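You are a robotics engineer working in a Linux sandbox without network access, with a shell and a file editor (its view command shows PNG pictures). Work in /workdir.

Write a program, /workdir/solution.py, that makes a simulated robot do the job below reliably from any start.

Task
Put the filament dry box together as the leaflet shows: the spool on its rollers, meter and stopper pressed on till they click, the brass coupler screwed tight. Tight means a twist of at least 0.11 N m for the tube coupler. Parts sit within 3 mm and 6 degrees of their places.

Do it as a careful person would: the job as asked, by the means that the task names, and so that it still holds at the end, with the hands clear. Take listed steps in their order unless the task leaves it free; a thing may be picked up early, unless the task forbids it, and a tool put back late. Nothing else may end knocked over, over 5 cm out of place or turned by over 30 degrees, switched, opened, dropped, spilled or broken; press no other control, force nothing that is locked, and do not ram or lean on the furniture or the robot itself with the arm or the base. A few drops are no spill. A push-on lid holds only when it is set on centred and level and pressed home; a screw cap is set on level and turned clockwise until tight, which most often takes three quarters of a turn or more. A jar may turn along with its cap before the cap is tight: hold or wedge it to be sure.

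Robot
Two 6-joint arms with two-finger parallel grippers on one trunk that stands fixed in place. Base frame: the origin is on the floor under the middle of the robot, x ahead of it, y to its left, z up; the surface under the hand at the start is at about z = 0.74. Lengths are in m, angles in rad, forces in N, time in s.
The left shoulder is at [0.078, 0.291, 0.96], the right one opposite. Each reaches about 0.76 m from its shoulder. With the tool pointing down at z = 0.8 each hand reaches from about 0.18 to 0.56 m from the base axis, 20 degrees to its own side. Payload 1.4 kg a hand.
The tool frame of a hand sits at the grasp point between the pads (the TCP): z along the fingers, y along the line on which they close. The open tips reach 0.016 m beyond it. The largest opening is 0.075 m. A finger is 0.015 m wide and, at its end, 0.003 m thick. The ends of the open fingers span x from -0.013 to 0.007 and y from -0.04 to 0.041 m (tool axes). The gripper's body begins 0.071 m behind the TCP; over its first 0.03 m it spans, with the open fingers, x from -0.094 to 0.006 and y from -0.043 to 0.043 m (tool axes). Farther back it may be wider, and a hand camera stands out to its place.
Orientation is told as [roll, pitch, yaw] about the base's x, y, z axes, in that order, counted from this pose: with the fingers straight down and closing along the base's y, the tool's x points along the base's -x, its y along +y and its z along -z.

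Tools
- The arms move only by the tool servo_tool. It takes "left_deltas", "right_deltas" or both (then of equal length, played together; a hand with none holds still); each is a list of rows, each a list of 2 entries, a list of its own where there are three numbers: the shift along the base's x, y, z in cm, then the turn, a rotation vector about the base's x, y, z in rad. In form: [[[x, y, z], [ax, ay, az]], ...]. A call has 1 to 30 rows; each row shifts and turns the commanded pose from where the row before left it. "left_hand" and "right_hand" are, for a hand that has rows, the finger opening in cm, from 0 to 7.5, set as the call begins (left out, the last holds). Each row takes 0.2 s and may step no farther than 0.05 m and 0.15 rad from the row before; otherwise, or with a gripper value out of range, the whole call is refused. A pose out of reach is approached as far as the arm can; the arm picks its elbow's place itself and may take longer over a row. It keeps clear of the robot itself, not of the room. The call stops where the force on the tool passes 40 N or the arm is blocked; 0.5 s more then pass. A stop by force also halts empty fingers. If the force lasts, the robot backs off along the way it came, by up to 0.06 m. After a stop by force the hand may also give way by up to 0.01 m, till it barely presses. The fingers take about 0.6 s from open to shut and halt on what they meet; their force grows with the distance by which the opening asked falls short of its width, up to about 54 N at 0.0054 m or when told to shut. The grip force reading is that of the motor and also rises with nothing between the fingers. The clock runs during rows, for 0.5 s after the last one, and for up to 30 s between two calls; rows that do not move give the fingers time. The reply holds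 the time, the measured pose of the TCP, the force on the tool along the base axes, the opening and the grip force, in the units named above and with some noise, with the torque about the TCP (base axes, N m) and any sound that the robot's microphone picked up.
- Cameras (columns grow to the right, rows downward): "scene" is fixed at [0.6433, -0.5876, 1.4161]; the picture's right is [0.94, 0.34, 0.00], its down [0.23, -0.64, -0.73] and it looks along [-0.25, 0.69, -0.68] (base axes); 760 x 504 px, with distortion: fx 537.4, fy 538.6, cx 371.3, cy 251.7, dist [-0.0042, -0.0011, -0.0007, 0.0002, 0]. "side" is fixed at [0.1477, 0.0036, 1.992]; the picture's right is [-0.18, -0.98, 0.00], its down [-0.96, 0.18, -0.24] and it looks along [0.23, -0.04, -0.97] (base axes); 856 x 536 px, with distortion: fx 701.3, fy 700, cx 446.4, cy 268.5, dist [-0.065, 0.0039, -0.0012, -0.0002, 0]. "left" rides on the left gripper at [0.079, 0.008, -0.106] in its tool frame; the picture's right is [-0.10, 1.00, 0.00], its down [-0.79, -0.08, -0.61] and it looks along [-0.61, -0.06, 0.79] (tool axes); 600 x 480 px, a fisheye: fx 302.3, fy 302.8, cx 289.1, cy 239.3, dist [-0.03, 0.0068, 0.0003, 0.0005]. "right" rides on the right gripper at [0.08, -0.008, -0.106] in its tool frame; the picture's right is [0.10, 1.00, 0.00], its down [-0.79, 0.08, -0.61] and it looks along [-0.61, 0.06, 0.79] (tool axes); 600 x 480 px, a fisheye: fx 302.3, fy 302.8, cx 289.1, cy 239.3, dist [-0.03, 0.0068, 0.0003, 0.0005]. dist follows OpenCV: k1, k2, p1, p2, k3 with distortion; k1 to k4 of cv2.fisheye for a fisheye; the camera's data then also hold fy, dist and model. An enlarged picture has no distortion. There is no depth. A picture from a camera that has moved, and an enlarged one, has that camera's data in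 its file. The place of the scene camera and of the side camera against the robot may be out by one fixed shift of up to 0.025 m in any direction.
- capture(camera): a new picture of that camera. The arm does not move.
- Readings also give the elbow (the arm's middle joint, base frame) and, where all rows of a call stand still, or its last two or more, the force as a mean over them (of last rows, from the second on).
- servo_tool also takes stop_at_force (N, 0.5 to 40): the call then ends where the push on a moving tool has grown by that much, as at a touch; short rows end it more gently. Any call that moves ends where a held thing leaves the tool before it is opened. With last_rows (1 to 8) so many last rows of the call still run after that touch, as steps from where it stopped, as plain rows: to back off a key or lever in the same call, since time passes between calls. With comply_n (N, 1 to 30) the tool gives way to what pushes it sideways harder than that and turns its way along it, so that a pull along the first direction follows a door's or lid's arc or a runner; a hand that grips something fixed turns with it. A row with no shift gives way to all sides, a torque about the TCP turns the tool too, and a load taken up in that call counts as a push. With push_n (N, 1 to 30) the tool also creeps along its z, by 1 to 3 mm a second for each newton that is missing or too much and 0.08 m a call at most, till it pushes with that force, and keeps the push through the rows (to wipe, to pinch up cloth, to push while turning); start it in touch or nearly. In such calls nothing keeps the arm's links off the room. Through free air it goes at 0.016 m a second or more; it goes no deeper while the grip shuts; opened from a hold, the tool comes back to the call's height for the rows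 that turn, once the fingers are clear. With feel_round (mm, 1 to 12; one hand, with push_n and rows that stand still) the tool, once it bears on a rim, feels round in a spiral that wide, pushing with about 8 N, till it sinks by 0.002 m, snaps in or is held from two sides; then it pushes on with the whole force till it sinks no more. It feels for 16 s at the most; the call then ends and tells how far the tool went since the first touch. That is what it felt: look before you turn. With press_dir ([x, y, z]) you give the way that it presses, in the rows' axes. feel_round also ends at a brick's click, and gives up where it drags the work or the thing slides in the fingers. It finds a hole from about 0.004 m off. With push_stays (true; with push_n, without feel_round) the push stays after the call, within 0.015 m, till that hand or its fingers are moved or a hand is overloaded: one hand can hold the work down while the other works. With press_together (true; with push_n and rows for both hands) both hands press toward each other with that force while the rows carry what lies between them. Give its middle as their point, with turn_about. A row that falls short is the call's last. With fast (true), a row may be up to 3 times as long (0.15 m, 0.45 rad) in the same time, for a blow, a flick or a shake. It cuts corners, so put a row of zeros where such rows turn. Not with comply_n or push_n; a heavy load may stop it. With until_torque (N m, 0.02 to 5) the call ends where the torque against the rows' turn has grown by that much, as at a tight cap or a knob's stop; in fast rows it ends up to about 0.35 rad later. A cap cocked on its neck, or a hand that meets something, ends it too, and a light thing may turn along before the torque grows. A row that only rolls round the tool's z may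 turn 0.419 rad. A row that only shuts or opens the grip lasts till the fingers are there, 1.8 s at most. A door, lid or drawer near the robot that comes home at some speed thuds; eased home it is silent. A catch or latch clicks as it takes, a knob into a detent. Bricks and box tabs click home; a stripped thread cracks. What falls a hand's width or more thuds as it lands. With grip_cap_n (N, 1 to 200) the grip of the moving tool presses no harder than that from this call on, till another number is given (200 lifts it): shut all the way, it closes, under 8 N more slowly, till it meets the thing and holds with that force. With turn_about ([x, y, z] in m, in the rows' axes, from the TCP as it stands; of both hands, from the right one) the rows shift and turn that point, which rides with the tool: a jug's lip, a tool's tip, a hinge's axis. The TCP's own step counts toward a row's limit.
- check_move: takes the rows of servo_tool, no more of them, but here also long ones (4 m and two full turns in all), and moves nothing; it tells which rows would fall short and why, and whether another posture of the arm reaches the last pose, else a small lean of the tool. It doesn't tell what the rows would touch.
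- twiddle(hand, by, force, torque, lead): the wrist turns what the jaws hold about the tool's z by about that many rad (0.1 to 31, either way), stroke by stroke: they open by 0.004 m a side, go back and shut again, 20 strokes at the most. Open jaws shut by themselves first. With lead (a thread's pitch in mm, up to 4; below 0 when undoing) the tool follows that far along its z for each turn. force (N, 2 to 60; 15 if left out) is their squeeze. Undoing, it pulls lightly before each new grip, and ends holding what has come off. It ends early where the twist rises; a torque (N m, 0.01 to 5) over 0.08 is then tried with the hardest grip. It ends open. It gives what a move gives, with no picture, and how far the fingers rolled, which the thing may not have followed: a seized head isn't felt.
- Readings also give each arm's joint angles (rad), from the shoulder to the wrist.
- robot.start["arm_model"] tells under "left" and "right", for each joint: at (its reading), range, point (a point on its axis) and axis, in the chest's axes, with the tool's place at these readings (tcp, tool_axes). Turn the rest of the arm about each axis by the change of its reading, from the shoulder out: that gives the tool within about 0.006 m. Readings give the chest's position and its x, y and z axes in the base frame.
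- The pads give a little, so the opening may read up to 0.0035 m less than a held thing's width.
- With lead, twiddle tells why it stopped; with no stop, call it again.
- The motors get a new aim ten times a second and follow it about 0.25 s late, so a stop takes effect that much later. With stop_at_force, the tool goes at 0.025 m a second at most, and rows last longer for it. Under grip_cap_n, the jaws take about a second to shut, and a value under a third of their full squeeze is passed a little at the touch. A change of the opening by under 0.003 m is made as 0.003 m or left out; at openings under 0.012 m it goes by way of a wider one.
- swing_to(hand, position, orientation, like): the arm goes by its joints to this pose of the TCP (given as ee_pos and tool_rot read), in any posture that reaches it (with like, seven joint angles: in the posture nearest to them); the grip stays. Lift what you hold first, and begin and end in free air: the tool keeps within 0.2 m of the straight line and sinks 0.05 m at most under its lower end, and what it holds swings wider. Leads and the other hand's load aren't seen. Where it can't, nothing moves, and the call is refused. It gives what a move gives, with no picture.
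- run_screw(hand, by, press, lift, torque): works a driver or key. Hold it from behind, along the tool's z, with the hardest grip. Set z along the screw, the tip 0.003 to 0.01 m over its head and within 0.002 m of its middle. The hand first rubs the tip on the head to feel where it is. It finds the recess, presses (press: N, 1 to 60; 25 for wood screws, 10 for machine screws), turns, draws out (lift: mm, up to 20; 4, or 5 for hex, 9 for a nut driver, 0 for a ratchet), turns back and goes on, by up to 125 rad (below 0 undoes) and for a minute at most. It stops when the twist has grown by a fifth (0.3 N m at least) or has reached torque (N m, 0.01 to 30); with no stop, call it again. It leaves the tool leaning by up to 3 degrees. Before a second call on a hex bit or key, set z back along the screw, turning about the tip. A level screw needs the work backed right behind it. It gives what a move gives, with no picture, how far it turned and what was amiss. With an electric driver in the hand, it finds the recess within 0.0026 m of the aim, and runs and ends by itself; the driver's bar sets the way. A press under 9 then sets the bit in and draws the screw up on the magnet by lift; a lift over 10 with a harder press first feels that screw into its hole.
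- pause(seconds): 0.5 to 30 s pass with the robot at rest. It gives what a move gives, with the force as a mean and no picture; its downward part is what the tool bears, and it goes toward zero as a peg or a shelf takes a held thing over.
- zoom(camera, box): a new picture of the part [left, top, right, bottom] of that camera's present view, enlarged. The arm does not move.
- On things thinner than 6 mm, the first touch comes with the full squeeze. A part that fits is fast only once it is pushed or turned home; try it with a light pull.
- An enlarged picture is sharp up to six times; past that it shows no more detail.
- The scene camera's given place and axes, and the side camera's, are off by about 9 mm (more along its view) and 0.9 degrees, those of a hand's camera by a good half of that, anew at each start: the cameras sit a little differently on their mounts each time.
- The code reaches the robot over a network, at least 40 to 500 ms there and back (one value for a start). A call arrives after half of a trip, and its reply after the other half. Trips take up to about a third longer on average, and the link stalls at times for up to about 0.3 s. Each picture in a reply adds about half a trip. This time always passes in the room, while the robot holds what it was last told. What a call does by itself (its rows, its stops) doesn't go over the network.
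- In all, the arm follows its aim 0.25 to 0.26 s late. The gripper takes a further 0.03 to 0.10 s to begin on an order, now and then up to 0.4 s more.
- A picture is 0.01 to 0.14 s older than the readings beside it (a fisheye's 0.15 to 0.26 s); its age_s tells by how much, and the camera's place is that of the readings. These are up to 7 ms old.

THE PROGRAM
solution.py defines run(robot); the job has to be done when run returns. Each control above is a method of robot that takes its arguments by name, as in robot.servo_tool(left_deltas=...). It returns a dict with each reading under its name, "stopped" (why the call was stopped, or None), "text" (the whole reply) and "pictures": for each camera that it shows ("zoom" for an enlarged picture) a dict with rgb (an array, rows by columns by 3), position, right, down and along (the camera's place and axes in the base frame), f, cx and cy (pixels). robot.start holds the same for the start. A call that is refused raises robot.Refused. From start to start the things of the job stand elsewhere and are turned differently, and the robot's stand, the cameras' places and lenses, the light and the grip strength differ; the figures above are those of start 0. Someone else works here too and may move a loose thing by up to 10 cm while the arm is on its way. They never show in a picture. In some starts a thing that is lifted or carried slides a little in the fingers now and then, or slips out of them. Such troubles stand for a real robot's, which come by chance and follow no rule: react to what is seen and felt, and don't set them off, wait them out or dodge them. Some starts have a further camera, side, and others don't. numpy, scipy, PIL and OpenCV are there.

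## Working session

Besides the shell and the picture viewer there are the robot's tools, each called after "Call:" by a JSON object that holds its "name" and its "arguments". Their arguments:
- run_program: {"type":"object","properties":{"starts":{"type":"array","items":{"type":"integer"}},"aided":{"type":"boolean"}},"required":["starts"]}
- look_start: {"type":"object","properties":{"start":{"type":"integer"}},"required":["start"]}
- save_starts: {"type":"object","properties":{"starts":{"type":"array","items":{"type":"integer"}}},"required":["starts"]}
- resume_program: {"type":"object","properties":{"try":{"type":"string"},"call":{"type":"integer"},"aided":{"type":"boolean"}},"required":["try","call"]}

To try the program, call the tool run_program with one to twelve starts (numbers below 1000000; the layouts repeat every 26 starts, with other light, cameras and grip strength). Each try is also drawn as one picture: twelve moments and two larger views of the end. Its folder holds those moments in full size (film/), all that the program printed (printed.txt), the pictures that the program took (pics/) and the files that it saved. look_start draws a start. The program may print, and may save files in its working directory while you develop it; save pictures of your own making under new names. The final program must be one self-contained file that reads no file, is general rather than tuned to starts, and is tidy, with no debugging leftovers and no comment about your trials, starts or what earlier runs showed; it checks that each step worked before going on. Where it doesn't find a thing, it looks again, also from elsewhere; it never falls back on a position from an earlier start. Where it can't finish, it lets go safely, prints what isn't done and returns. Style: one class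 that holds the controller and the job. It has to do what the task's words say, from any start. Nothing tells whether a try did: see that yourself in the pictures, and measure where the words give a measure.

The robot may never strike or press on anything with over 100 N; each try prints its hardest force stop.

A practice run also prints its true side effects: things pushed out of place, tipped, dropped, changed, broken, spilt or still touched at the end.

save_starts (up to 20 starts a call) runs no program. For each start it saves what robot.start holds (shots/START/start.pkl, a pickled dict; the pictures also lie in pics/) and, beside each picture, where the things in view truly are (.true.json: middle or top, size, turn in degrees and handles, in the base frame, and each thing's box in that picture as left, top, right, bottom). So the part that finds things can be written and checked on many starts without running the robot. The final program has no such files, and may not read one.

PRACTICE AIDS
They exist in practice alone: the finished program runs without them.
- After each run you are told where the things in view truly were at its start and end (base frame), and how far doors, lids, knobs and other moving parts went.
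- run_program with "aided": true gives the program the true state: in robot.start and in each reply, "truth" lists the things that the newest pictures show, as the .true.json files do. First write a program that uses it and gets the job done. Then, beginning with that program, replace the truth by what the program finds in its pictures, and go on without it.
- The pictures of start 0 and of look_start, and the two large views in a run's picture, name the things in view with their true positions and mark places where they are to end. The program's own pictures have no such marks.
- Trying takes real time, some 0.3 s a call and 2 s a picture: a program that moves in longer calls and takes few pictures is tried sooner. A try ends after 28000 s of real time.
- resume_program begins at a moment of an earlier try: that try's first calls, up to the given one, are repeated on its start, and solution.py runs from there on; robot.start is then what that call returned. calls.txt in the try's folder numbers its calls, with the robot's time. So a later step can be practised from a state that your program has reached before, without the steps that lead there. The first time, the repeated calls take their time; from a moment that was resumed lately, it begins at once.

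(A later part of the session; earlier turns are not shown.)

```bash
cd /workdir; cat src/e_kinds.py src/f_search.py
```

```text
# ---------------------------------------------------------------- what is known of each kind of thing

def attitudes(tilts, yaws, axis=Y):
    """Ways to lie: each a tilt with the yaws that it may have, all in degrees."""
    return [(spin(axis * tilt * DEG), yaws) for tilt in tilts]


def filling(solid):
    """Balls (x, y, z, radius) that fill a box or drum."""
    radius = np.clip(solid.half.min() / 2, min(solid.half.min(), 5 * MM), 20 * MM)
    inner = solid.half - radius
    points = block(*(np.linspace(-half, half, int(np.ceil(half / radius / 0.9)) + 1) for half in inner))
    if solid.round:
        points[:, :2] *= np.minimum(1, inner[0] / np.maximum(length(points[:, :2]), 1e-9))[:, None]
    return np.c_[carry(solid.frame, points), np.full(len(points), radius)]


def kind(name, paints, voxel, rests, solids, core=None):
    """paints: the colours it is searched by; voxel: the search's grain in mm; rests: how it may lie;
    solids: the room it takes up; core: points where nothing else can be, to be given if it is hollow."""
    balls, model = np.concatenate([filling(solid) for solid in solids]), SHAPES[name]
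    core = np.random.default_rng(0).choice(balls[:, :3], 30) if core is None else core
    return Record(name=name, shape=model, paints=paints, voxel=voxel * MM, rests=rests, solids=solids, balls=balls,
                  core=core, size=length(model.high - model.low))


HALF_TURN, FULL_TURN, FLAT = range(0, 180, 15), range(0, 360, 15), attitudes([0], [0])
HOOD = [upright_box((-99, 99), (-44, 44), (0, 143)), upright_box((-22, 22), (-7, 7), (140, 167)),
        upright_drum(24.3, (140, 149.3), (-62, 0)), upright_drum(5, (140, 151), (46, -22)), upright_drum(5, (140, 151), (76, 16))]
HOOD_CORE = block((-90, -30, 30, 90), (-42, 42), (3, 141)) * MM
KINDS = {k.name: k for k in (
    kind("base", ["teal"], 10, attitudes([0], range(0, 180, 9)),
         [upright_box((-102, 102), (-48, 48), (0, 7)), upright_box((-95, 95), (31, 40), (0, 29)),
          upright_box((-95, 95), (-40, -31), (0, 29)), upright_box((62, 94), (-31, 31), (0, 24)),
          upright_box((-94, -62), (-31, 31), (0, 24))]),
    kind("loaded base", ["teal", "purple"], 10, attitudes([0], range(0, 180, 9)), [upright_box((-102, 102), (-48, 48), (0, 139))]),
    kind("hood", ["teal"], 10, attitudes([0], range(0, 360, 9)), HOOD, HOOD_CORE),
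    kind("fallen hood", ["green"], 10, attitudes(range(0, 105, 8), range(0, 360, 9), X) + attitudes([10, 20, 30], range(0, 360, 9)),
         HOOD, HOOD_CORE),
    kind("leaflet", ["paper"], 10, attitudes([0], range(-40, 41, 4)),
         [box(pose(turn(Y * LEAFLET_SLANT), (0.078, 0, 0.127)), (0.005, 0.21, 0.15)), upright_box((60, 230), (-210, 210), (0, 100))]),
    kind("basket", ["paper"], 10, attitudes([0], range(0, 180, 9)),
         [upright_box((-149, 149), (-119, 119), (0, 63)), upright_box((-115, 115), (-80, 80), (0, 100))]),
    kind("board", ["lit grey", "pale"], 10, attitudes([0], range(0, 360, 3)),
         [upright_box((-285, 285), (-150, 150), (0, 6)), upright_box((147, 243), (-110, -42), (0, 8.5)),
          upright_box((147, 243), (-110, -101), (0, 18)), upright_box((147, 243), (-51, -42), (0, 18)),
          upright_box((156, 244), (50, 110), (0, 12)), upright_box((156, 172), (50, 110), (0, 21)),
          upright_box((228, 244), (50, 110), (0, 21)),
          upright_box((-580, -315), (-135, 135), (0, 36))]),      # the folded shirts beside it, less what they give
    kind("spool", ["purple", "lit card"], 7, attitudes([90], HALF_TURN) + attitudes([70, 52, 35], FULL_TURN) + FLAT,
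         [upright_drum(60, (-22, 22))]),
    kind("cartridge", ["lit grey", "lit granule"], 4,
         attitudes([0, 90], HALF_TURN) + attitudes([30, 62], FULL_TURN) + attitudes([90], HALF_TURN, X),
         [upright_box((-11, 11), (-25, 25), (-29, 29))]),
    kind("roller", ["lit white"], 4, attitudes([90], HALF_TURN) + FLAT,
         [upright_drum(8, (-36.5, 36.5)), upright_drum(10.5, (24, 29.6)), upright_drum(10.5, (-29.6, -24))]),
    kind("meter", ["black", "lit display"], 4, attitudes([0], range(0, 180, 20)), [upright_drum(20.5, (-8, 8))]),
    kind("stopper", ["red"], 4, FLAT + attitudes([90], range(0, 360, 30)), [upright_drum(8.5, (-7.7, 7.7))]),
    kind("coupler", ["lit brass", "blue"], 4, FLAT + attitudes([100], range(0, 360, 30)) + attitudes([180], [0]),
         [upright_drum(11, (-9, 3)), upright_drum(7, (0, 9))]),
)}

PAD = np.array([1, 0, 10.5]) * MM        # where the pads bear on a small thing, in the tool frame


def grips(*families):
    """Tool poses in a part's frame. Each family is (point between the pads in mm, closing axis, the fingers'
    direction, pitches about the closing axis in degrees, width in mm, cost)."""
    tools, widths, costs = [], [], []
    for point, closing, fingers, pitches, width, cost in families:
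        upright = pose(np.c_[np.cross(closing, fingers), closing, fingers], np.array(point) * MM)
        tools += [upright @ spin(Y * pitch * DEG) @ shift(-PAD) for pitch in pitches]
        widths += [width * MM] * len(pitches)
        costs += [cost] * len(pitches)
    return Record(tools=np.array(tools), widths=np.array(widths), costs=np.array(costs, float))


# Poses of the shut hand that put the lowest edge of its fingertips on the origin, from above.
TIPS = np.array([0.6, 0, 16]) * MM
POKES = np.array([spin(Z * yaw * DEG) @ spin(Y * (180 + pitch) * DEG) @ shift(X * np.sign(pitch) * 4 * MM - TIPS)
                  for yaw in range(0, 360, 15) for pitch in range(-45, 36, 10)])


def pinches(level, closing, pitches, width):
    """Families of grips on a round part from above. The fingertips reach down to a level of the part, in mm,
    and stay clear of the table if it lies on its side."""
    families = []
    for pitch in pitches:
        cos, sin = np.cos(pitch * DEG), np.sin(pitch * DEG)
        back = np.sign(sin) * max(0, 5.5 * abs(sin) + 6 * abs(cos) + 2.7 - width / 2)
        families.append((np.cross(closing, Z) * back + Z * (level + 5.5 * cos + 5 * abs(sin)), closing, -Z, [pitch], width, 0))
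    return families


def pick_ups(width, height):
    """Families of further grips that only serve to take a small drum that lies on its side or upside down."""
    return ([((1.5, 0, 0), side * Y, -X, range(-50, 51, 10), width, 0.3) for side in (-1, 1)]
            + [((1.5, 0, 0), side * Z, -X, [0], height, 0.3) for side in (-1, 1)]
            + [(point * [-1, 1, -1], Y, Z, *rest) for point, _, _, *rest in pinches(-3, Y, (-50, -40, 20, 30), width)])


def handling(name, squeeze, weight, rim, looks, leeway, turns, stands, grips):
    """squeeze and weight in N; rim: the height over its seat at which a part that is off centre lands, and looks: those
    at which it is lined up, in mm; leeway: how far aside, up (mm) and turned (degrees) it may seem when it is seated;
    turns: its symmetries; stands: the attitudes in which it may be put aside."""
    vars(KINDS[name]).update(squeeze=squeeze, weight=weight, rim=rim * MM, looks=np.array(looks) * MM,
                             leeway=np.multiply(leeway, [MM, MM, DEG]), turns=np.array(turns), stands=stands, grips=grips)


def yawed(step, span=180, attitude=np.eye(4)):
    return [each @ attitude for each in spins(Z, np.arange(0, span, step) * DEG)]


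ON_SIDE, ROUND = spin(Y * np.pi / 2), yawed(10, 360)
ROUND_BOTH_WAYS = ROUND + yawed(10, 360, spin(X * np.pi))
ANY_WAY_DOWN = [np.eye(4)] + yawed(90, 360, ON_SIDE) + yawed(180, 360, spin(X * 110 * DEG))      # the last drop on their side
SLIGHT, STEEP = range(-40, 41, 10), range(-70, 71, 10)
handling("roller", 20, 0.2, 17.5, (36, 24), (4, 4, 6), ROUND_BOTH_WAYS, yawed(45, 180, ON_SIDE),
         grips(*[((1, 0, z), Y, -X, STEEP, 16, abs(z) / 40) for z in (-10, 0, 10)],
               ((9.5, 0, 0), Z, -X, [0], 59.2, 3)))      # by its end faces, above the pins
handling("cartridge", 20, 0.4, 16.5, (35, 23), (4, 5, 6), [np.eye(4)] + [spin(axis * np.pi) for axis in (X, Y, Z)],
         yawed(45) + yawed(45, 180, ON_SIDE),
         grips(*[((0, 0, z), X, -Z, STEEP, 22, cost) for z, cost in ((12, 0), (19, 0.3))],
               *[((0, 0, z), Y, -Z, STEEP, 50, cost) for z, cost in ((12, 0.15), (19, 0.45))],
               ((0, 0, 0), Y, -X, SLIGHT, 50, 0.3), ((0, 0, 0), Z, -X, SLIGHT, 58, 0.6)))
handling("spool", 30, 3.0, 4.5, (40, 26, 11), (2.8, 3.5, 3.5), ROUND_BOTH_WAYS, yawed(30, 180, ON_SIDE),
         grips(*[((r, 0, 0), Z, -X, range(-45, 46, 15), 44, cost) for r, cost in ((33, 0), (45, 0.5))],
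               *[((36.5, side * aside, 14), side * X, -Z, [pitch], 47.5, 2)      # by the hub's hole and the rim
                 for side in (-1, 1) for pitch, aside in ((-40, -4), (-30, -1), (-20, 2), (-10, 4), (0, 6))]))
handling("hood", 50, 2.5, 21.5, (146, 136, 75, 40, 28), (4, 4, 2.5), [np.eye(4)], yawed(45, 360),
         grips(*[((0, 0, 153), axis * s, -Z, range(-50, 51, 5), width, cost)
                 for axis, width, cost in ((X, 44, 0), (Y, 14, 1)) for s in (-1, 1)],
               *[((0, 0, 157), X * s, -Z, range(-90, -50, 10), 44, 1) for s in (-1, 1)],
               *[((end * 97.5, 0, depth), X * s, Z, [pitch], 2.5, 3)      # by an end wall, when it lies on its side
                 for end in (-1, 1) for s in (-1, 1) for pitch, depth in ((-30, 18), (-45, 18), (-53, 15), (-60, 12))]))
handling("meter", 25, 0.2, 6.3, (25, 13), (4, 3.8, 5), [np.eye(4)], yawed(60, 360),
         grips(*[family for each in ROUND for family in pinches(0.5, each[:3, 0], SLIGHT, 41)]))
handling("stopper", 25, 0.05, 8.2, (27, 15), (4, 4.5, 10), ROUND, ANY_WAY_DOWN,
         grips(*pinches(-2.7, Y, STEEP, 17), *pick_ups(17, 15.4)))
handling("coupler", 20, 0.2, 9, (28, 16), (4, 7, 10), ROUND, ANY_WAY_DOWN,
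         grips(*pinches(-4.5, Y, STEEP, 21.6), *pick_ups(21.6, 18)))


def seats(*places, attitude=np.eye(4)):
    return [shift(np.array(place) * MM) @ attitude for place in places]


# Where each kind of part belongs: the thing that carries it, and its poses in that thing's frame.
SEATS = {
    "roller": ("base", seats((-36, 0, 22), (36, 0, 22), attitude=spin(X * np.pi / 2))),
    "cartridge": ("base", seats((-78, 0, 36.5), (78, 0, 36.5))),
    "spool": ("base", seats((0, 0, 79), attitude=spin(X * np.pi / 2))),
    "hood": ("base", seats((0, 0, 7.5)) + seats((0, 0, 7.5), attitude=spin(Z * np.pi))),
    "stopper": ("hood", seats((46, -22, 150))),
    "meter": ("hood", seats((-62, 0, 151))),
    "coupler": ("hood", seats((76, 16, 152))),
}

PARTS = ("roller 1", "roller 2", "cartridge 1", "cartridge 2", "spool", "hood", "stopper", "meter", "coupler")
SEARCH_ORDER = ("leaflet", "spool", "basket", "meter", "stopper", "coupler", *PARTS[:4], "board")
STEPS = (PARTS[:4], PARTS[2:5], PARTS[5:])      # parts that are checked together
PRESSED = ("stopper", "meter")
SMALL = ("stopper", "coupler")
FASTENED = (*PRESSED, "coupler")
PRESSING = (9, 15, 21, 26, 31, 35, 39)    # N
SCREW_STEP = 2.8 * DEG
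RISING = 0.14                             # N m, the most twist that the joints' friction shows by itself
RESISTING = ((0.33, 1), (0.27, 2), (0.2, 8))      # twists that end a stroke when they are read so many steps running
AT_ONCE = 12                              # steps within which a tight coupler resists
MOST_TURNS = 7                            # a coupler that turns on for longer has not caught its thread
HARD, BEARING = 50, 4.5                   # N, the grip and the push while screwing

FURNITURE = [upright_box((-1000, 2000), (-2000, 2000), (0, 740)), *BODY]
UNSEEN = [upright_box((150, 1000), (-1000, 1000), (700, 920)), upright_box((590, 1000), (-1000, 1000), (700, 1020))]
WORK_AREA = np.array([[0.16, -0.72], [0.76, 0.46]])


# ---------------------------------------------------------------- searching by colour

WOOD_COLOURED = ("lit granule", "lit card")
LARGE = 0.35        # things of this size lie flat on the table
HOLE_SHADE = 0.8    # the middle of the stopper's open end is darker than this share of its rim
GLIMPSE = 0.1       # a view with less of a thing's edges can't tell that it is gone
SURE, CLEAR, PLAIN = 0.22, 0.45, 0.6        # shares of edges found: the least that counts, good, very good


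def spots_in(area, spacing):
    return block(*(np.arange(low, high, spacing) for low, high in area.T), (BOARD + 0.014,))


def open_sight(view):
    """Which pixels of a view are covered neither by the hand nor by the rim of the lens."""
    if view.open is None:
        height, width = view.rgb.shape[:2]
        grid = np.stack(np.meshgrid(np.arange(3, width, 6), np.arange(3, height, 6)), -1)
        rays = sight_lines(view.lens, grid.reshape(-1, 2))
        free = (rays[:, 2] > np.cos(58 * DEG)) & ~hidden(view.pose[:3, 3], carry(view.pose, rays), view.blockers)
        free = cv2.erode(free.reshape(grid.shape[:2]).astype(np.uint8), np.ones((3, 3)))
        view.open = cv2.resize(free, (width, height), interpolation=cv2.INTER_NEAREST)
    return view.open


def depth_map(view, others):
    """Distance from the camera to the (shape, pose) pairs, for each pixel of a view."""
    height, width = view.rgb.shape[:2]
    grid = np.stack(np.meshgrid(np.arange(2, width, 4), np.arange(2, height, 4)), -1)
    depths = first_hits(view.pose[:3, 3], sight_lines(view.lens, grid.reshape(-1, 2)) @ view.pose[:3, :3].T, others)
    depths = np.minimum(depths, 9).reshape(grid.shape[:2]).astype(np.float32)
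    return cv2.resize(cv2.erode(depths, np.ones((2, 2))), (width, height), interpolation=cv2.INTER_NEAREST)


def colour_volumes(views, paints, axes, others):
    """For each paint and each voxel (z, x, y) of a grid, the share of the views in which the voxel shows that paint."""
    floor = np.stack(np.meshgrid(*axes[:2], [0], indexing="ij"), -1)[:, :, 0].astype(np.float32)
    votes = np.zeros((len(axes[2]), *floor.shape[:2], len(paints)), np.float32)
    weights = np.full((*votes.shape[:3], 1), 5, np.float32)
    for view in views:
        tones = np.log(cv2.GaussianBlur(view.rgb.astype(np.float32), (0, 0), 1.05) + 4) - view.tone
        layers = [likeness(tones, PAINT_NAMES.index(paint)) for paint in paints] + [open_sight(view) * depth_map(view, others)]
        layers = np.dstack(layers).astype(np.float32)
        for k, height in enumerate(axes[2]):
            local = carry((inverse(view.pose) @ shift(Z * height)).astype(np.float32), floor)
            shown = cv2.remap(layers, project(view.lens, local).astype(np.float32), None, cv2.INTER_NEAREST)
            distances = length(local)[..., None]
            weight = (distances < shown[..., -1:]) * (local[..., 2:] > 0.02) / (0.04 + distances ** 2)
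            votes[k] += weight * shown[..., :-1]
            weights[k] += weight
    return np.ascontiguousarray(np.moveaxis(votes / weights, -1, 0))


@functools.lru_cache
def templates(name, rest):
    """For each paint of a resting thing, points about it with the share of the views from above that show them so."""
    kind, tilt = KINDS[name], KINDS[name].rests[rest][0]
    corners = carry(tilt, kind.shape.corners)
    low, high = corners.min(0), corners.max(0)
    points = np.random.default_rng(0).uniform(low - kind.voxel * (X + Y) * 2.5, high + kind.voxel * (2.5 - Z), (6000, 3))
    seen = []
    for k in range(14):
        eye = (low + high) / 2 + turn(Z * k * 2.4) @ turn(Y * 0.23 * np.sqrt(k)) @ Z * 0.4
        local = carry(inverse(tilt), np.r_[[eye], points])
        seen.append(cast(kind.shape, local[0], unit(local[1:] - local[0]))[1])
    seen, result = np.array(seen), []
    for paint in kind.paints:
        shares = np.mean(seen == PAINT_NAMES.index(paint.split()[-1]), 0, np.float32)
        unlike = (shares < 0.3 * shares.max()) & (np.mean(seen < 0, 0) < (0.35 if paint in WOOD_COLOURED else 2))
        chosen = np.r_[np.flatnonzero(shares >= 0.65 * shares.max())[:50], np.flatnonzero(unlike)[:80]]
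        result.append((points[chosen] - Z * low[2], shares[chosen]))
    return shift(-Z * low[2]) @ tilt, result


def concordance(volume, cells, shares, size):
    """For each place of a template in a volume, how well the two agree: 1 if fully, 0 if not at all."""
    total, squares, products = np.zeros((3, *size), np.float32)
    for (i, j, k), share in zip(cells, shares - shares.mean()):
        window = volume[k, i:i + size[0], j:j + size[1]]
        total += window
        squares += window * window
        products += share * window
    return 2 * products / (squares - 2 * shares.mean() * total + shares @ shares + 1e-3)


def search(kind, views, area, levels, others=()):
    """Likely poses of a kind of thing that rests at one of the levels, the best first."""
    rests = [templates(kind.name, rest) for rest in range(len(kind.rests))]
    every = np.concatenate([points for _, paints in rests for points, _ in paints])
    pad = int(length(every[:, :2]).max() / kind.voxel) + 1
    axes = [np.arange(low - pad * kind.voxel, high + pad * kind.voxel, kind.voxel) for low, high in area.T]
    axes.append(np.arange(min(levels), max(levels) + every[:, 2].max() + kind.voxel, kind.voxel))
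    volumes = colour_volumes(views, kind.paints, axes, others)
    size, found = np.array(volumes.shape[2:]) - 2 * pad, []
    for number, ((_, yaws), (rest, paints)) in enumerate(zip(kind.rests, rests)):
        for yaw, level in itertools.product(yaws, levels):
            frame, scores = standing(Z * level, yaw * DEG), -0.12 * (number > 0) - 0.05 * (level > levels[0])
            for volume, (points, shares) in zip(volumes, paints):
                cells = np.round((carry(frame, points) - Z * axes[2][0]) / kind.voxel).astype(int) + [pad, pad, 0]
                scores = scores + concordance(volume, cells, shares, size) / len(paints)
            peaks = np.argwhere((scores == cv2.dilate(scores, np.ones((7, 7)))) & (scores > 0.15))
            found += [Record(score=scores[i, j], pose=shift([axes[0][i + pad], axes[1][j + pad], 0]) @ frame @ rest)
                      for i, j in peaks]
    return sorted(found, key=lambda guess: -guess.score)[:1500]


def distinct(guesses, apart, turned=np.pi):
    """The guesses without those that lie as near to a better one as the given distance and angle."""
    kept = []
    for guess in guesses:
        if not any(length(guess.pose[:3, 3] - other.pose[:3, 3]) < apart
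                   and np.trace(guess.pose[:3, :3].T @ other.pose[:3, :3]) >= 1 + 2 * np.cos(turned) - 1e-6 for other in kept):
            kept.append(guess)
            if len(kept) == 30:
                break
    return kept


def best_views(views, points, others, count):
    """The views that show most of some points, from nearby and from different sides."""
    usable = []
    for view in views:
        eye, shown = view.pose[:3, 3], points[in_picture(view, points, 8)]
        share = np.sum(~hidden(eye, shown, [*view.blockers, *others])) / len(points)
        if share > 0.2:
            usable.append(Record(view=view, direction=unit(eye - points.mean(0)), merit=share / length(eye - points.mean(0))))
    chosen = []
    while usable and len(chosen) < count:
        best = usable.pop(int(np.argmax([each.merit for each in usable])))
        chosen.append(best.view)
        for each in usable:
            each.merit *= min(1, 0.5 + length(each.direction - best.direction))
    return chosen


def candidates(kind, views, area, levels, things, tries=16):
    """Poses of a kind of thing whose colours and edges the views show where no known thing is, the best first."""
    others = [(thing.kind.shape, thing.pose) for thing in things]
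    solids = [solid for thing in things for solid in placed(thing.kind.solids, thing.pose)]
    guesses = search(kind, views, area, levels, others)
    if guesses:
        cores = carry_each(np.array([guess.pose for guess in guesses]), kind.core)
        guesses = list(itertools.compress(guesses, clearance(cores, np.zeros(cores.shape[1]), solids) > -0.008))
    grain, found = kind.voxel / MM, []
    spread = np.array([2 * kind.voxel] * 3 + [0.12] * 3)
    if kind.size > LARGE:
        spread[2:5] = 0.001, 0.002, 0.002
    for guess in distinct(guesses, 4 * kind.voxel, 28 * DEG)[:tries]:
        if guess.score > 0.55 * guesses[0].score:
            chosen = best_views(views, carry(guess.pose, kind.core), others, 4)
            result = fit(kind.shape, guess.pose, chosen, spread,
                         (2.5 * grain, 1.6 * grain, grain, 3, 2.5), 160, others=others)
            result.score = result.support + 0.5 * guess.score
            if all(length(result.pose[:3, 3] - thing.pose[:3, 3]) > 0.012 for thing in things if thing.kind is kind):
                found.append(result)
            for view in chosen:
                view.blurs.clear()
    return sorted(found, key=lambda result: -result.score)


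def is_gone(thing, views, others):
    """Whether views show a thing's place, but not the thing."""
    chosen = best_views(views, carry(thing.pose, thing.kind.core), others, 4)
    found = fit(thing.kind.shape, thing.pose, chosen, np.repeat([0.003, 0.05], 3), (5, 3, 2.5), 160, others=others)
    return found.seen > GLIMPSE and found.support < 1.3 * SURE


def is_upside_down(stopper, views):
    """Whether views show the stopper's hole at the end that a pose has as its top."""
    ends = [np.c_[radius * ring(24), np.full(24, end * 7.7)] * MM for end in (1, -1) for radius in (2.5, 6.7)]
    evidence = 0
    for view in views:
        top, top_rim, bottom, bottom_rim = brightness(view, stopper, ends)
        eye = carry(inverse(stopper), view.pose[:3, 3])
        facing = np.sign(eye[2]) * max(abs(unit(eye)[2]) - 0.3, 0) / length(eye) ** 2
        evidence += facing * (HOLE_SHADE - (top / top_rim if eye[2] > 0 else bottom / bottom_rim))
    return evidence > 0


def reads_upside_down(meter, views):
    """Whether views show the blank corner of the meter's display opposite to where a pose has it."""
    corner = block(np.linspace(-11, -4, 8), np.linspace(-6, -2.5, 4), (8,)) * MM
    blank, written = sum((brightness(view, meter, [corner, corner * [-1, -1, 1]]) for view in views), np.zeros(2))
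    return blank < written
```

```bash
cd /workdir; cat src/h_survey.py
```

```text
    def others(self, *things):
        """The shapes and poses of all things but some."""
        return [(other.kind.shape, other.pose) for other in self.things.values() if all(other is not thing for thing in things)]

    def move(self, thing, motion):
        """Note that a thing has moved, and so the parts that sit on it."""
        for each in self.things.values():
            if each is thing or rides_on(each, thing):
                each.pose = nudged(np.eye(4), between(np.eye(4), motion @ each.pose))

    def shift_to(self, thing, frame):
        """Note a new pose of a thing. A seated hood takes the base along."""
        if thing.name == "hood" and thing.carrier:
            self.move(thing.carrier, footprint(frame) @ inverse(footprint(thing.pose)))
        self.move(thing, frame @ inverse(thing.pose))

    def close_up(self, arm, thing, margin=0.012):
        model = thing.kind.shape
        return self.look_at(arm, carry(thing.pose, model.centre), 0.42 * length(model.high - model.low) + margin)

    def best_fit(self, thing, view, start, likely, possible, steps, reach, enough):
        """Fit a thing's shape to a view. While its support is not enough, it is also tried from some steps away,
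        and such a fit is taken if it explains clearly more of the picture.

        likely and possible are the errors of the pose to start from, each as six columns of small motions.
        """
        attempt = functools.partial(fit, thing.kind.shape, views=[view], count=int(400 + 5000 * thing.kind.size), others=self.others(thing))
        best = attempt(start, spread=likely @ likely.T, reaches=[each for each in (6, 4, 3, 2, 1, 0.7, 0.5) if each <= reach])
        to_beat = 1.15 * best.explained + 0.006
        for step in steps:
            if best.support < enough and best.seen > GLIMPSE:
                other = attempt(nudged(start, step), spread=possible @ possible.T, reaches=(reach + 4, 4, 2, 1, 0.7, 0.5))
                merit = other.explained / (1 + 1.5 * length(between(start, other.pose)[3:]))
                if merit > to_beat and other.seen > GLIMPSE:
                    best, to_beat = other, merit
        return best

    def refit(self, thing, view, spread=(0.003, 0.04), least=SURE):
        """Refine a thing's pose from one view; returns False if the view shows that it is not there."""
        start, likely, possible = thing.pose, np.repeat(spread, 3), np.repeat((0.005, min(0.1, 0.006 / thing.kind.size)), 3)
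        if is_level(thing):
            start = standing(top_of(thing), heading(start)) @ shift(-Z * thing.kind.shape.high[2])
            likely[3:5] = possible[3:5] = OFF_LEVEL
        steps = np.c_[1.6 * ring(8), self.random.normal(size=(8, 4)) * [0.4, 1, 1, 1]] * possible
        if thing.name == "hood" and thing.carrier is None:      # its long edges fit wherever it lies along them
            steps = np.r_[np.outer([-0.03, -0.015, 0.015, 0.03], np.r_[start[:3, 0], 0, 0, 0]), steps]
        found = self.best_fit(thing, view, start, np.diag(likely), np.diag(possible), steps, 6, CLEAR)
        if found.support >= least:
            self.shift_to(thing, found.pose)
        return found.support >= least or found.seen <= GLIMPSE

    def track(self, carrier, view):
        """Refit a thing that should have stayed in its place and may be largely hidden."""
        return self.refit(carrier, view, (0.002, 0.01), 0.7 * SURE)

    # ------------------------------------------------------------ finding things

    def viewpoints(self, arm, points, distances, count=2500):
        """Random free postures in which the hand's camera looks down at one of the points, with the camera's poses."""
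        draw = self.random.uniform
        targets = points[self.random.integers(len(points), size=count)]
        bearing = np.arctan2(targets[:, 1] - arm.foot[1, 3], targets[:, 0] - arm.foot[0, 3])
        tools = (spins(Z, bearing) @ spins(Y, draw(-0.8, 0.3, count)) @ spins(X, draw(-0.4, 0.4, count))
                 @ spins(Z, draw(-1.9, 1.9, count)) @ spin(Y * np.pi))
        rays = sight_lines(arm.lens, draw((0.3, 0.15), (0.7, 0.4), (count, 2)) * arm.size) * draw(*distances, (count, 1))
        tools[:, :3, 3] = targets - (tools[:, :3, :3] @ carry(arm.mount, rays)[..., None])[..., 0]
        joints = joints_for(arm, tools)
        good = (joint_room(joints) > 0.07) & (joints[:, 2] > 0.85) & (tools[:, 2, 3] > 0.83)
        good[good] = arm_clearance(arm, joints[good], self.balls_of(arm, OPEN), self.obstacles()) > PADDING
        return joints[good], tools[good] @ arm.mount

    def sight_quality(self, arm, cameras, points):
        """For each camera pose, how well it shows each point: 0 if hidden, 1 from straight above at 0.3 m."""
        pixels = np.clip(project(arm.lens, carry_each(np.linalg.inv(cameras), points)), 0, arm.size - 1).astype(int)
        solids = [solid for solid in self.obstacles() if all(solid is not space for space in self.unseen)]
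        offsets = cameras[:, None, :3, 3] - points
        steep = unit(offsets)[..., 2]
        return (arm.sight[pixels[..., 1], pixels[..., 0]] * in_sight(cameras[:, None, :3, 3], points, solids)
                * (steep > 0.6) * steep * 0.3 / length(offsets))

    def vantage(self, arm, spots, wanted, distances, bonus=None):
        """Go where the hand's camera best shows the wanted spots; returns how much each is wanted after that."""
        joints, cameras = self.viewpoints(arm, spots[wanted > 0.3 * np.median(wanted)], distances)
        quality = self.sight_quality(arm, cameras, spots)
        gain = quality @ wanted
        gain = gain / max(gain.max(initial=0), 1e-9) - 0.1 * np.abs(joints - arm.joints).max(1)
        for best in np.argsort(-gain - (bonus(joints, cameras) if bonus else 0))[:5]:
            with contextlib.suppress(NoWay):
                self.travel(arm, joints[best], OPEN)
                return wanted * (1 - 0.6 * np.minimum(quality[best], 1))
        raise NoWay(f"no place for the {arm.name} hand to look from")

    def survey(self):
        """Look over the table with both hands, learn the arms' errors from the base, and find the things.

        Parts that are not found for sure are noted as lost.
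        """
        spots, wanted = spots_in(np.array([[0.19, -0.55], [0.7, 0.41]]), 0.05), 1.0
        for arm in self.arms[::-1]:
            self.choose(arm)
            arm.sight = cv2.erode(open_sight(self.picture(arm)), np.ones((25, 25)), borderValue=0)
            own_side, own_fingers, support = np.where(spots[:, 1] * arm.side > -0.17, 1, 0.05), [], 0
            for step in range(12):
                known = [s.joints for s in self.sightings if s.arm is arm]
                if len(known) >= 6 and step >= 7:
                    break
                bonus = functools.partial(self.new_look_at_base, arm, known) if len(known) < 6 else None
                wanted = self.vantage(arm, spots, wanted * own_side, (0.33, 0.47), bonus) / own_side
                if step < 2 or step < 5 and support < CLEAR:
                    own_fingers.append(self.look_at(arm, true_tool(arm)[:3, 3], 0.05))
                    support = self.sight_fingers(arm, own_fingers)
                self.views.append(self.picture(arm))
                self.sight_base(self.views[-1])
                self.views[-1].blurs.clear()
            self.park(arm)
            self.views = [self.posed(view) for view in self.views]
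            sure = self.identify("hood")
        doubtful = ["hood"] * (not sure) + [name for name in SEARCH_ORDER if not self.identify(name) and name in PARTS]
        if "base" not in self.things or "board" not in self.things:
            raise Trouble("the base and its board were not found")
        self.board, self.unseen, self.views = self.things.pop("board"), [], []
        self.lost = [self.things.setdefault(name, new_thing(name, shift(-Z) @ self.board.pose)) for name in doubtful]

    def new_look_at_base(self, arm, known, joints, cameras):
        """What it is worth to see the base from postures unlike the known ones."""
        base = self.things.get("base")
        outline = carry(base.pose if base else standing([0.46, -0.04, BOARD]), block((-0.1, 0.1), (-0.05, 0.05), (0.031,)))
        novelty = np.min([length((joints - q) * [2, 1, 1, 1, 2, 0.6]) for q in known] + [np.full(len(joints), 1.5)], 0)
        return self.sight_quality(arm, cameras, outline).all(1) * (0.3 + 0.5 * novelty)

    def identify(self, name):
        """Take the best candidate in the survey's views for a thing; returns whether it is a good one."""
        kind = KINDS[name.split()[0]]
        self.things.pop(name, None)
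        found = candidates(kind, self.views, WORK_AREA, [TABLE + 0.003 * (kind.size < LARGE)], self.things.values())
        if found:
            self.things[name] = new_thing(name, found[0].pose)
            self.orient(self.things[name], self.views)
        return bool(found) and found[0].score > 0.7 * LIKELY

    def orient(self, thing, views):
        """Tell how a part lies that looks much the same in several ways."""
        if thing.name not in ("hood", *FASTENED) or thing.carrier and thing.name != "hood":
            return
        views = best_views(views, carry(thing.pose, thing.kind.core), self.others(thing), 5)
        attempt = functools.partial(fit, thing.kind.shape, views=views, spread=np.repeat([0.002, 0.002 / thing.kind.size], 3),
                                    reaches=(5, 3, 2, 1), count=int(150 + 4000 * thing.kind.size), others=self.others(thing))
        if thing.name in SMALL:
            rests = [standing(thing.pose[:3, 3], yaw * DEG) @ tilt for tilt, yaws in thing.kind.rests for yaw in yaws]
            best = max(map(attempt, rests), key=lambda found: found.explained)
            if best.explained > 1.1 * attempt(thing.pose).explained + 0.004:
                thing.pose = best.pose
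        if thing.name == "stopper":
            thing.pose = thing.pose @ spin(X * np.pi * is_upside_down(thing.pose, views))
        elif thing.name == "meter":
            thing.pose = thing.pose @ spin(Z * np.pi * reads_upside_down(thing.pose, views))
        elif thing.name == "hood" and not any(other.carrier is thing for other in self.things.values()):
            if attempt(thing.pose @ spin(Z * np.pi)).explained > 1.06 * attempt(thing.pose).explained:
                thing.pose = thing.pose @ spin(Z * np.pi)

    def examine(self, arm, thing):
        """Have a close look at a loose part; returns whether it lies the way that it was thought to."""
        view, before = self.close_up(arm, thing, 0.02), thing.pose
        if not self.refit(thing, view, (0.004, 0.08)):
            raise self.missing(thing)
        self.orient(thing, [view])
        return length(between(before, thing.pose)[3:]) < 30 * DEG

    def study(self, thing):
        """Look along a small part that lies on its side, to tell its ends apart."""
        def end_on(_, cameras):
            shown = self.sight_quality(arm, cameras, spots).all(1)
            return 3 * shown * np.abs(unit(cameras[:, :3, 3] - thing.pose[:3, 3]) @ thing.pose[:3, 2])

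        spots = thing.pose[:3, 3] + block((-0.02, 0.02), (-0.02, 0.02), (0.014,))
        for arm in self.nearest_first(thing.pose):
            with contextlib.suppress(NoWay):
                self.choose(arm)
                self.vantage(arm, spots, np.ones(len(spots)), (0.16, 0.28), end_on)
                return self.examine(arm, thing)

    def find(self, thing):
        """Look for a thing that isn't where it was. A base is known by what is on it."""
        hood, spool = self.things["hood"], self.things["spool"]
        if thing.name != "base":
            self.search_for(thing, KINDS["fallen hood"] if thing is hood and hood.carrier is None else thing.kind)
        elif length(hood.pose[:2, 3] - thing.pose[:2, 3]) < 0.04:
            beneath = inverse(footprint(hood.pose)) @ footprint(thing.pose)
            self.search_for(hood, hood.kind)
            self.move(thing, footprint(hood.pose) @ beneath @ inverse(footprint(thing.pose)))
        else:
            self.search_for(thing, KINDS["loaded base"] if spool.carrier else thing.kind)

    def search_for(self, thing, kind):
        """Look for a thing of some appearance: round its last place first, then all over the table.

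        It may have pushed loose parts aside, so those that the views don't show in their places are looked for as well.
        """
        place, views = thing.pose[:3, 3], []
        for radius, count in ((0.14, 4), (0.24, 4), (1, 10)):
            area = np.clip([place[:2] - radius, place[:2] + radius], *WORK_AREA)
            spots = spots_in(area, min(radius / 4, 0.05))
            wanted = 1 / (0.5 + length(spots[:, :2] - place[:2]) / radius)
            self.unseen = [upright_box(*area.T / MM, (700, (BOARD + min(kind.size, 0.175)) / MM))]
            for arm in self.nearest_first(thing.pose)[:1 if radius < 0.2 else 2]:
                self.choose(arm)
                for _ in range(count if radius < 0.2 else count // 2):
                    wanted = self.vantage(arm, spots, wanted, (0.22, 0.33) if radius < 0.2 else (0.3, 0.45))
                    views.append(self.picture(arm))
            strays = [other for other in self.things.values() if other is not thing and other.name in PARTS
                      and other.carrier is None and is_gone(other, views, self.others(other, thing))]
            if self.spot(thing, kind, views, area, LIKELY if radius < 1 else 0.7 * LIKELY, strays):
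                for k, stray in enumerate(strays):
                    self.spot(stray, stray.kind, views, area, LIKELY, strays[k:])
                self.unseen = []
                return
        raise Trouble(f"the {thing.name} was not found")

    def spot(self, thing, kind, views, area, least, strays):
        """Take a thing's pose from views that show it in an area, on the table or on other things; returns whether they do."""
        known = [other for other in self.things.values()
                 if all(other is not each for each in (thing, *strays)) and not rides_on(other, thing)]
        tops = [carry(other.pose, other.kind.shape.corners)[:, 2].max() for other in known if other.kind.name != "leaflet"
                and length(other.pose[:2, 3] - np.clip(other.pose[:2, 3], *area)) < other.kind.size / 2]
        for top in (0, max(tops, default=0))[:1 if thing.name == "base" else 2]:
            found = candidates(kind, views, area, np.arange(TABLE + 0.003, max(top + 0.005, BOARD), 2.5 * kind.voxel), known)
            if found and found[0].score > least:
                keeps_way = thing.name == "base" or thing.name == "hood" and thing.carrier is not None
                turned_round = keeps_way and found[0].pose[:3, 0] @ thing.pose[:3, 0] < 0
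                self.shift_to(thing, found[0].pose @ spin(Z * np.pi * turned_round))
                self.orient(thing, views)
                return True
        return False

    def sight_base(self, view):
        """Use a view of the base, where it shows well, to refine the calibration."""
        base, arm = self.things.get("base"), view.arm
        guesses = [base.pose] if base else []
        if not any(s.arm is arm for s in self.sightings):
            guesses += [g.pose for g in distinct(search(KINDS["base"], [view], WORK_AREA, [BOARD]), 0.04, 0.3)[:3]]
        fits = [fit(SHAPES["base"], guess, [view], [0.03] * 3 + [0.1] * 3, (25, 15, 8, 4, 2, 1, 1)) for guess in guesses]
        found = max(fits, key=lambda f: f.support, default=None)
        if found is None or found.support < 0.42 or found.seen < 0.2:
            return found
        if base is None:
            base = self.things["base"] = new_thing("base", found.pose)
        if found.pose[:3, 0] @ base.pose[:3, 0] < 0:
            found.pose = found.pose @ spin(Z * np.pi)
        self.sightings.append(Record(arm=arm, joints=view.joints, from_camera=inverse(view.pose) @ found.pose))
        errors, base.pose = calibrate(self.arms, self.sightings, base.pose)
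        for each, values in zip(self.arms, errors):
            each.errors = values
        return found
```

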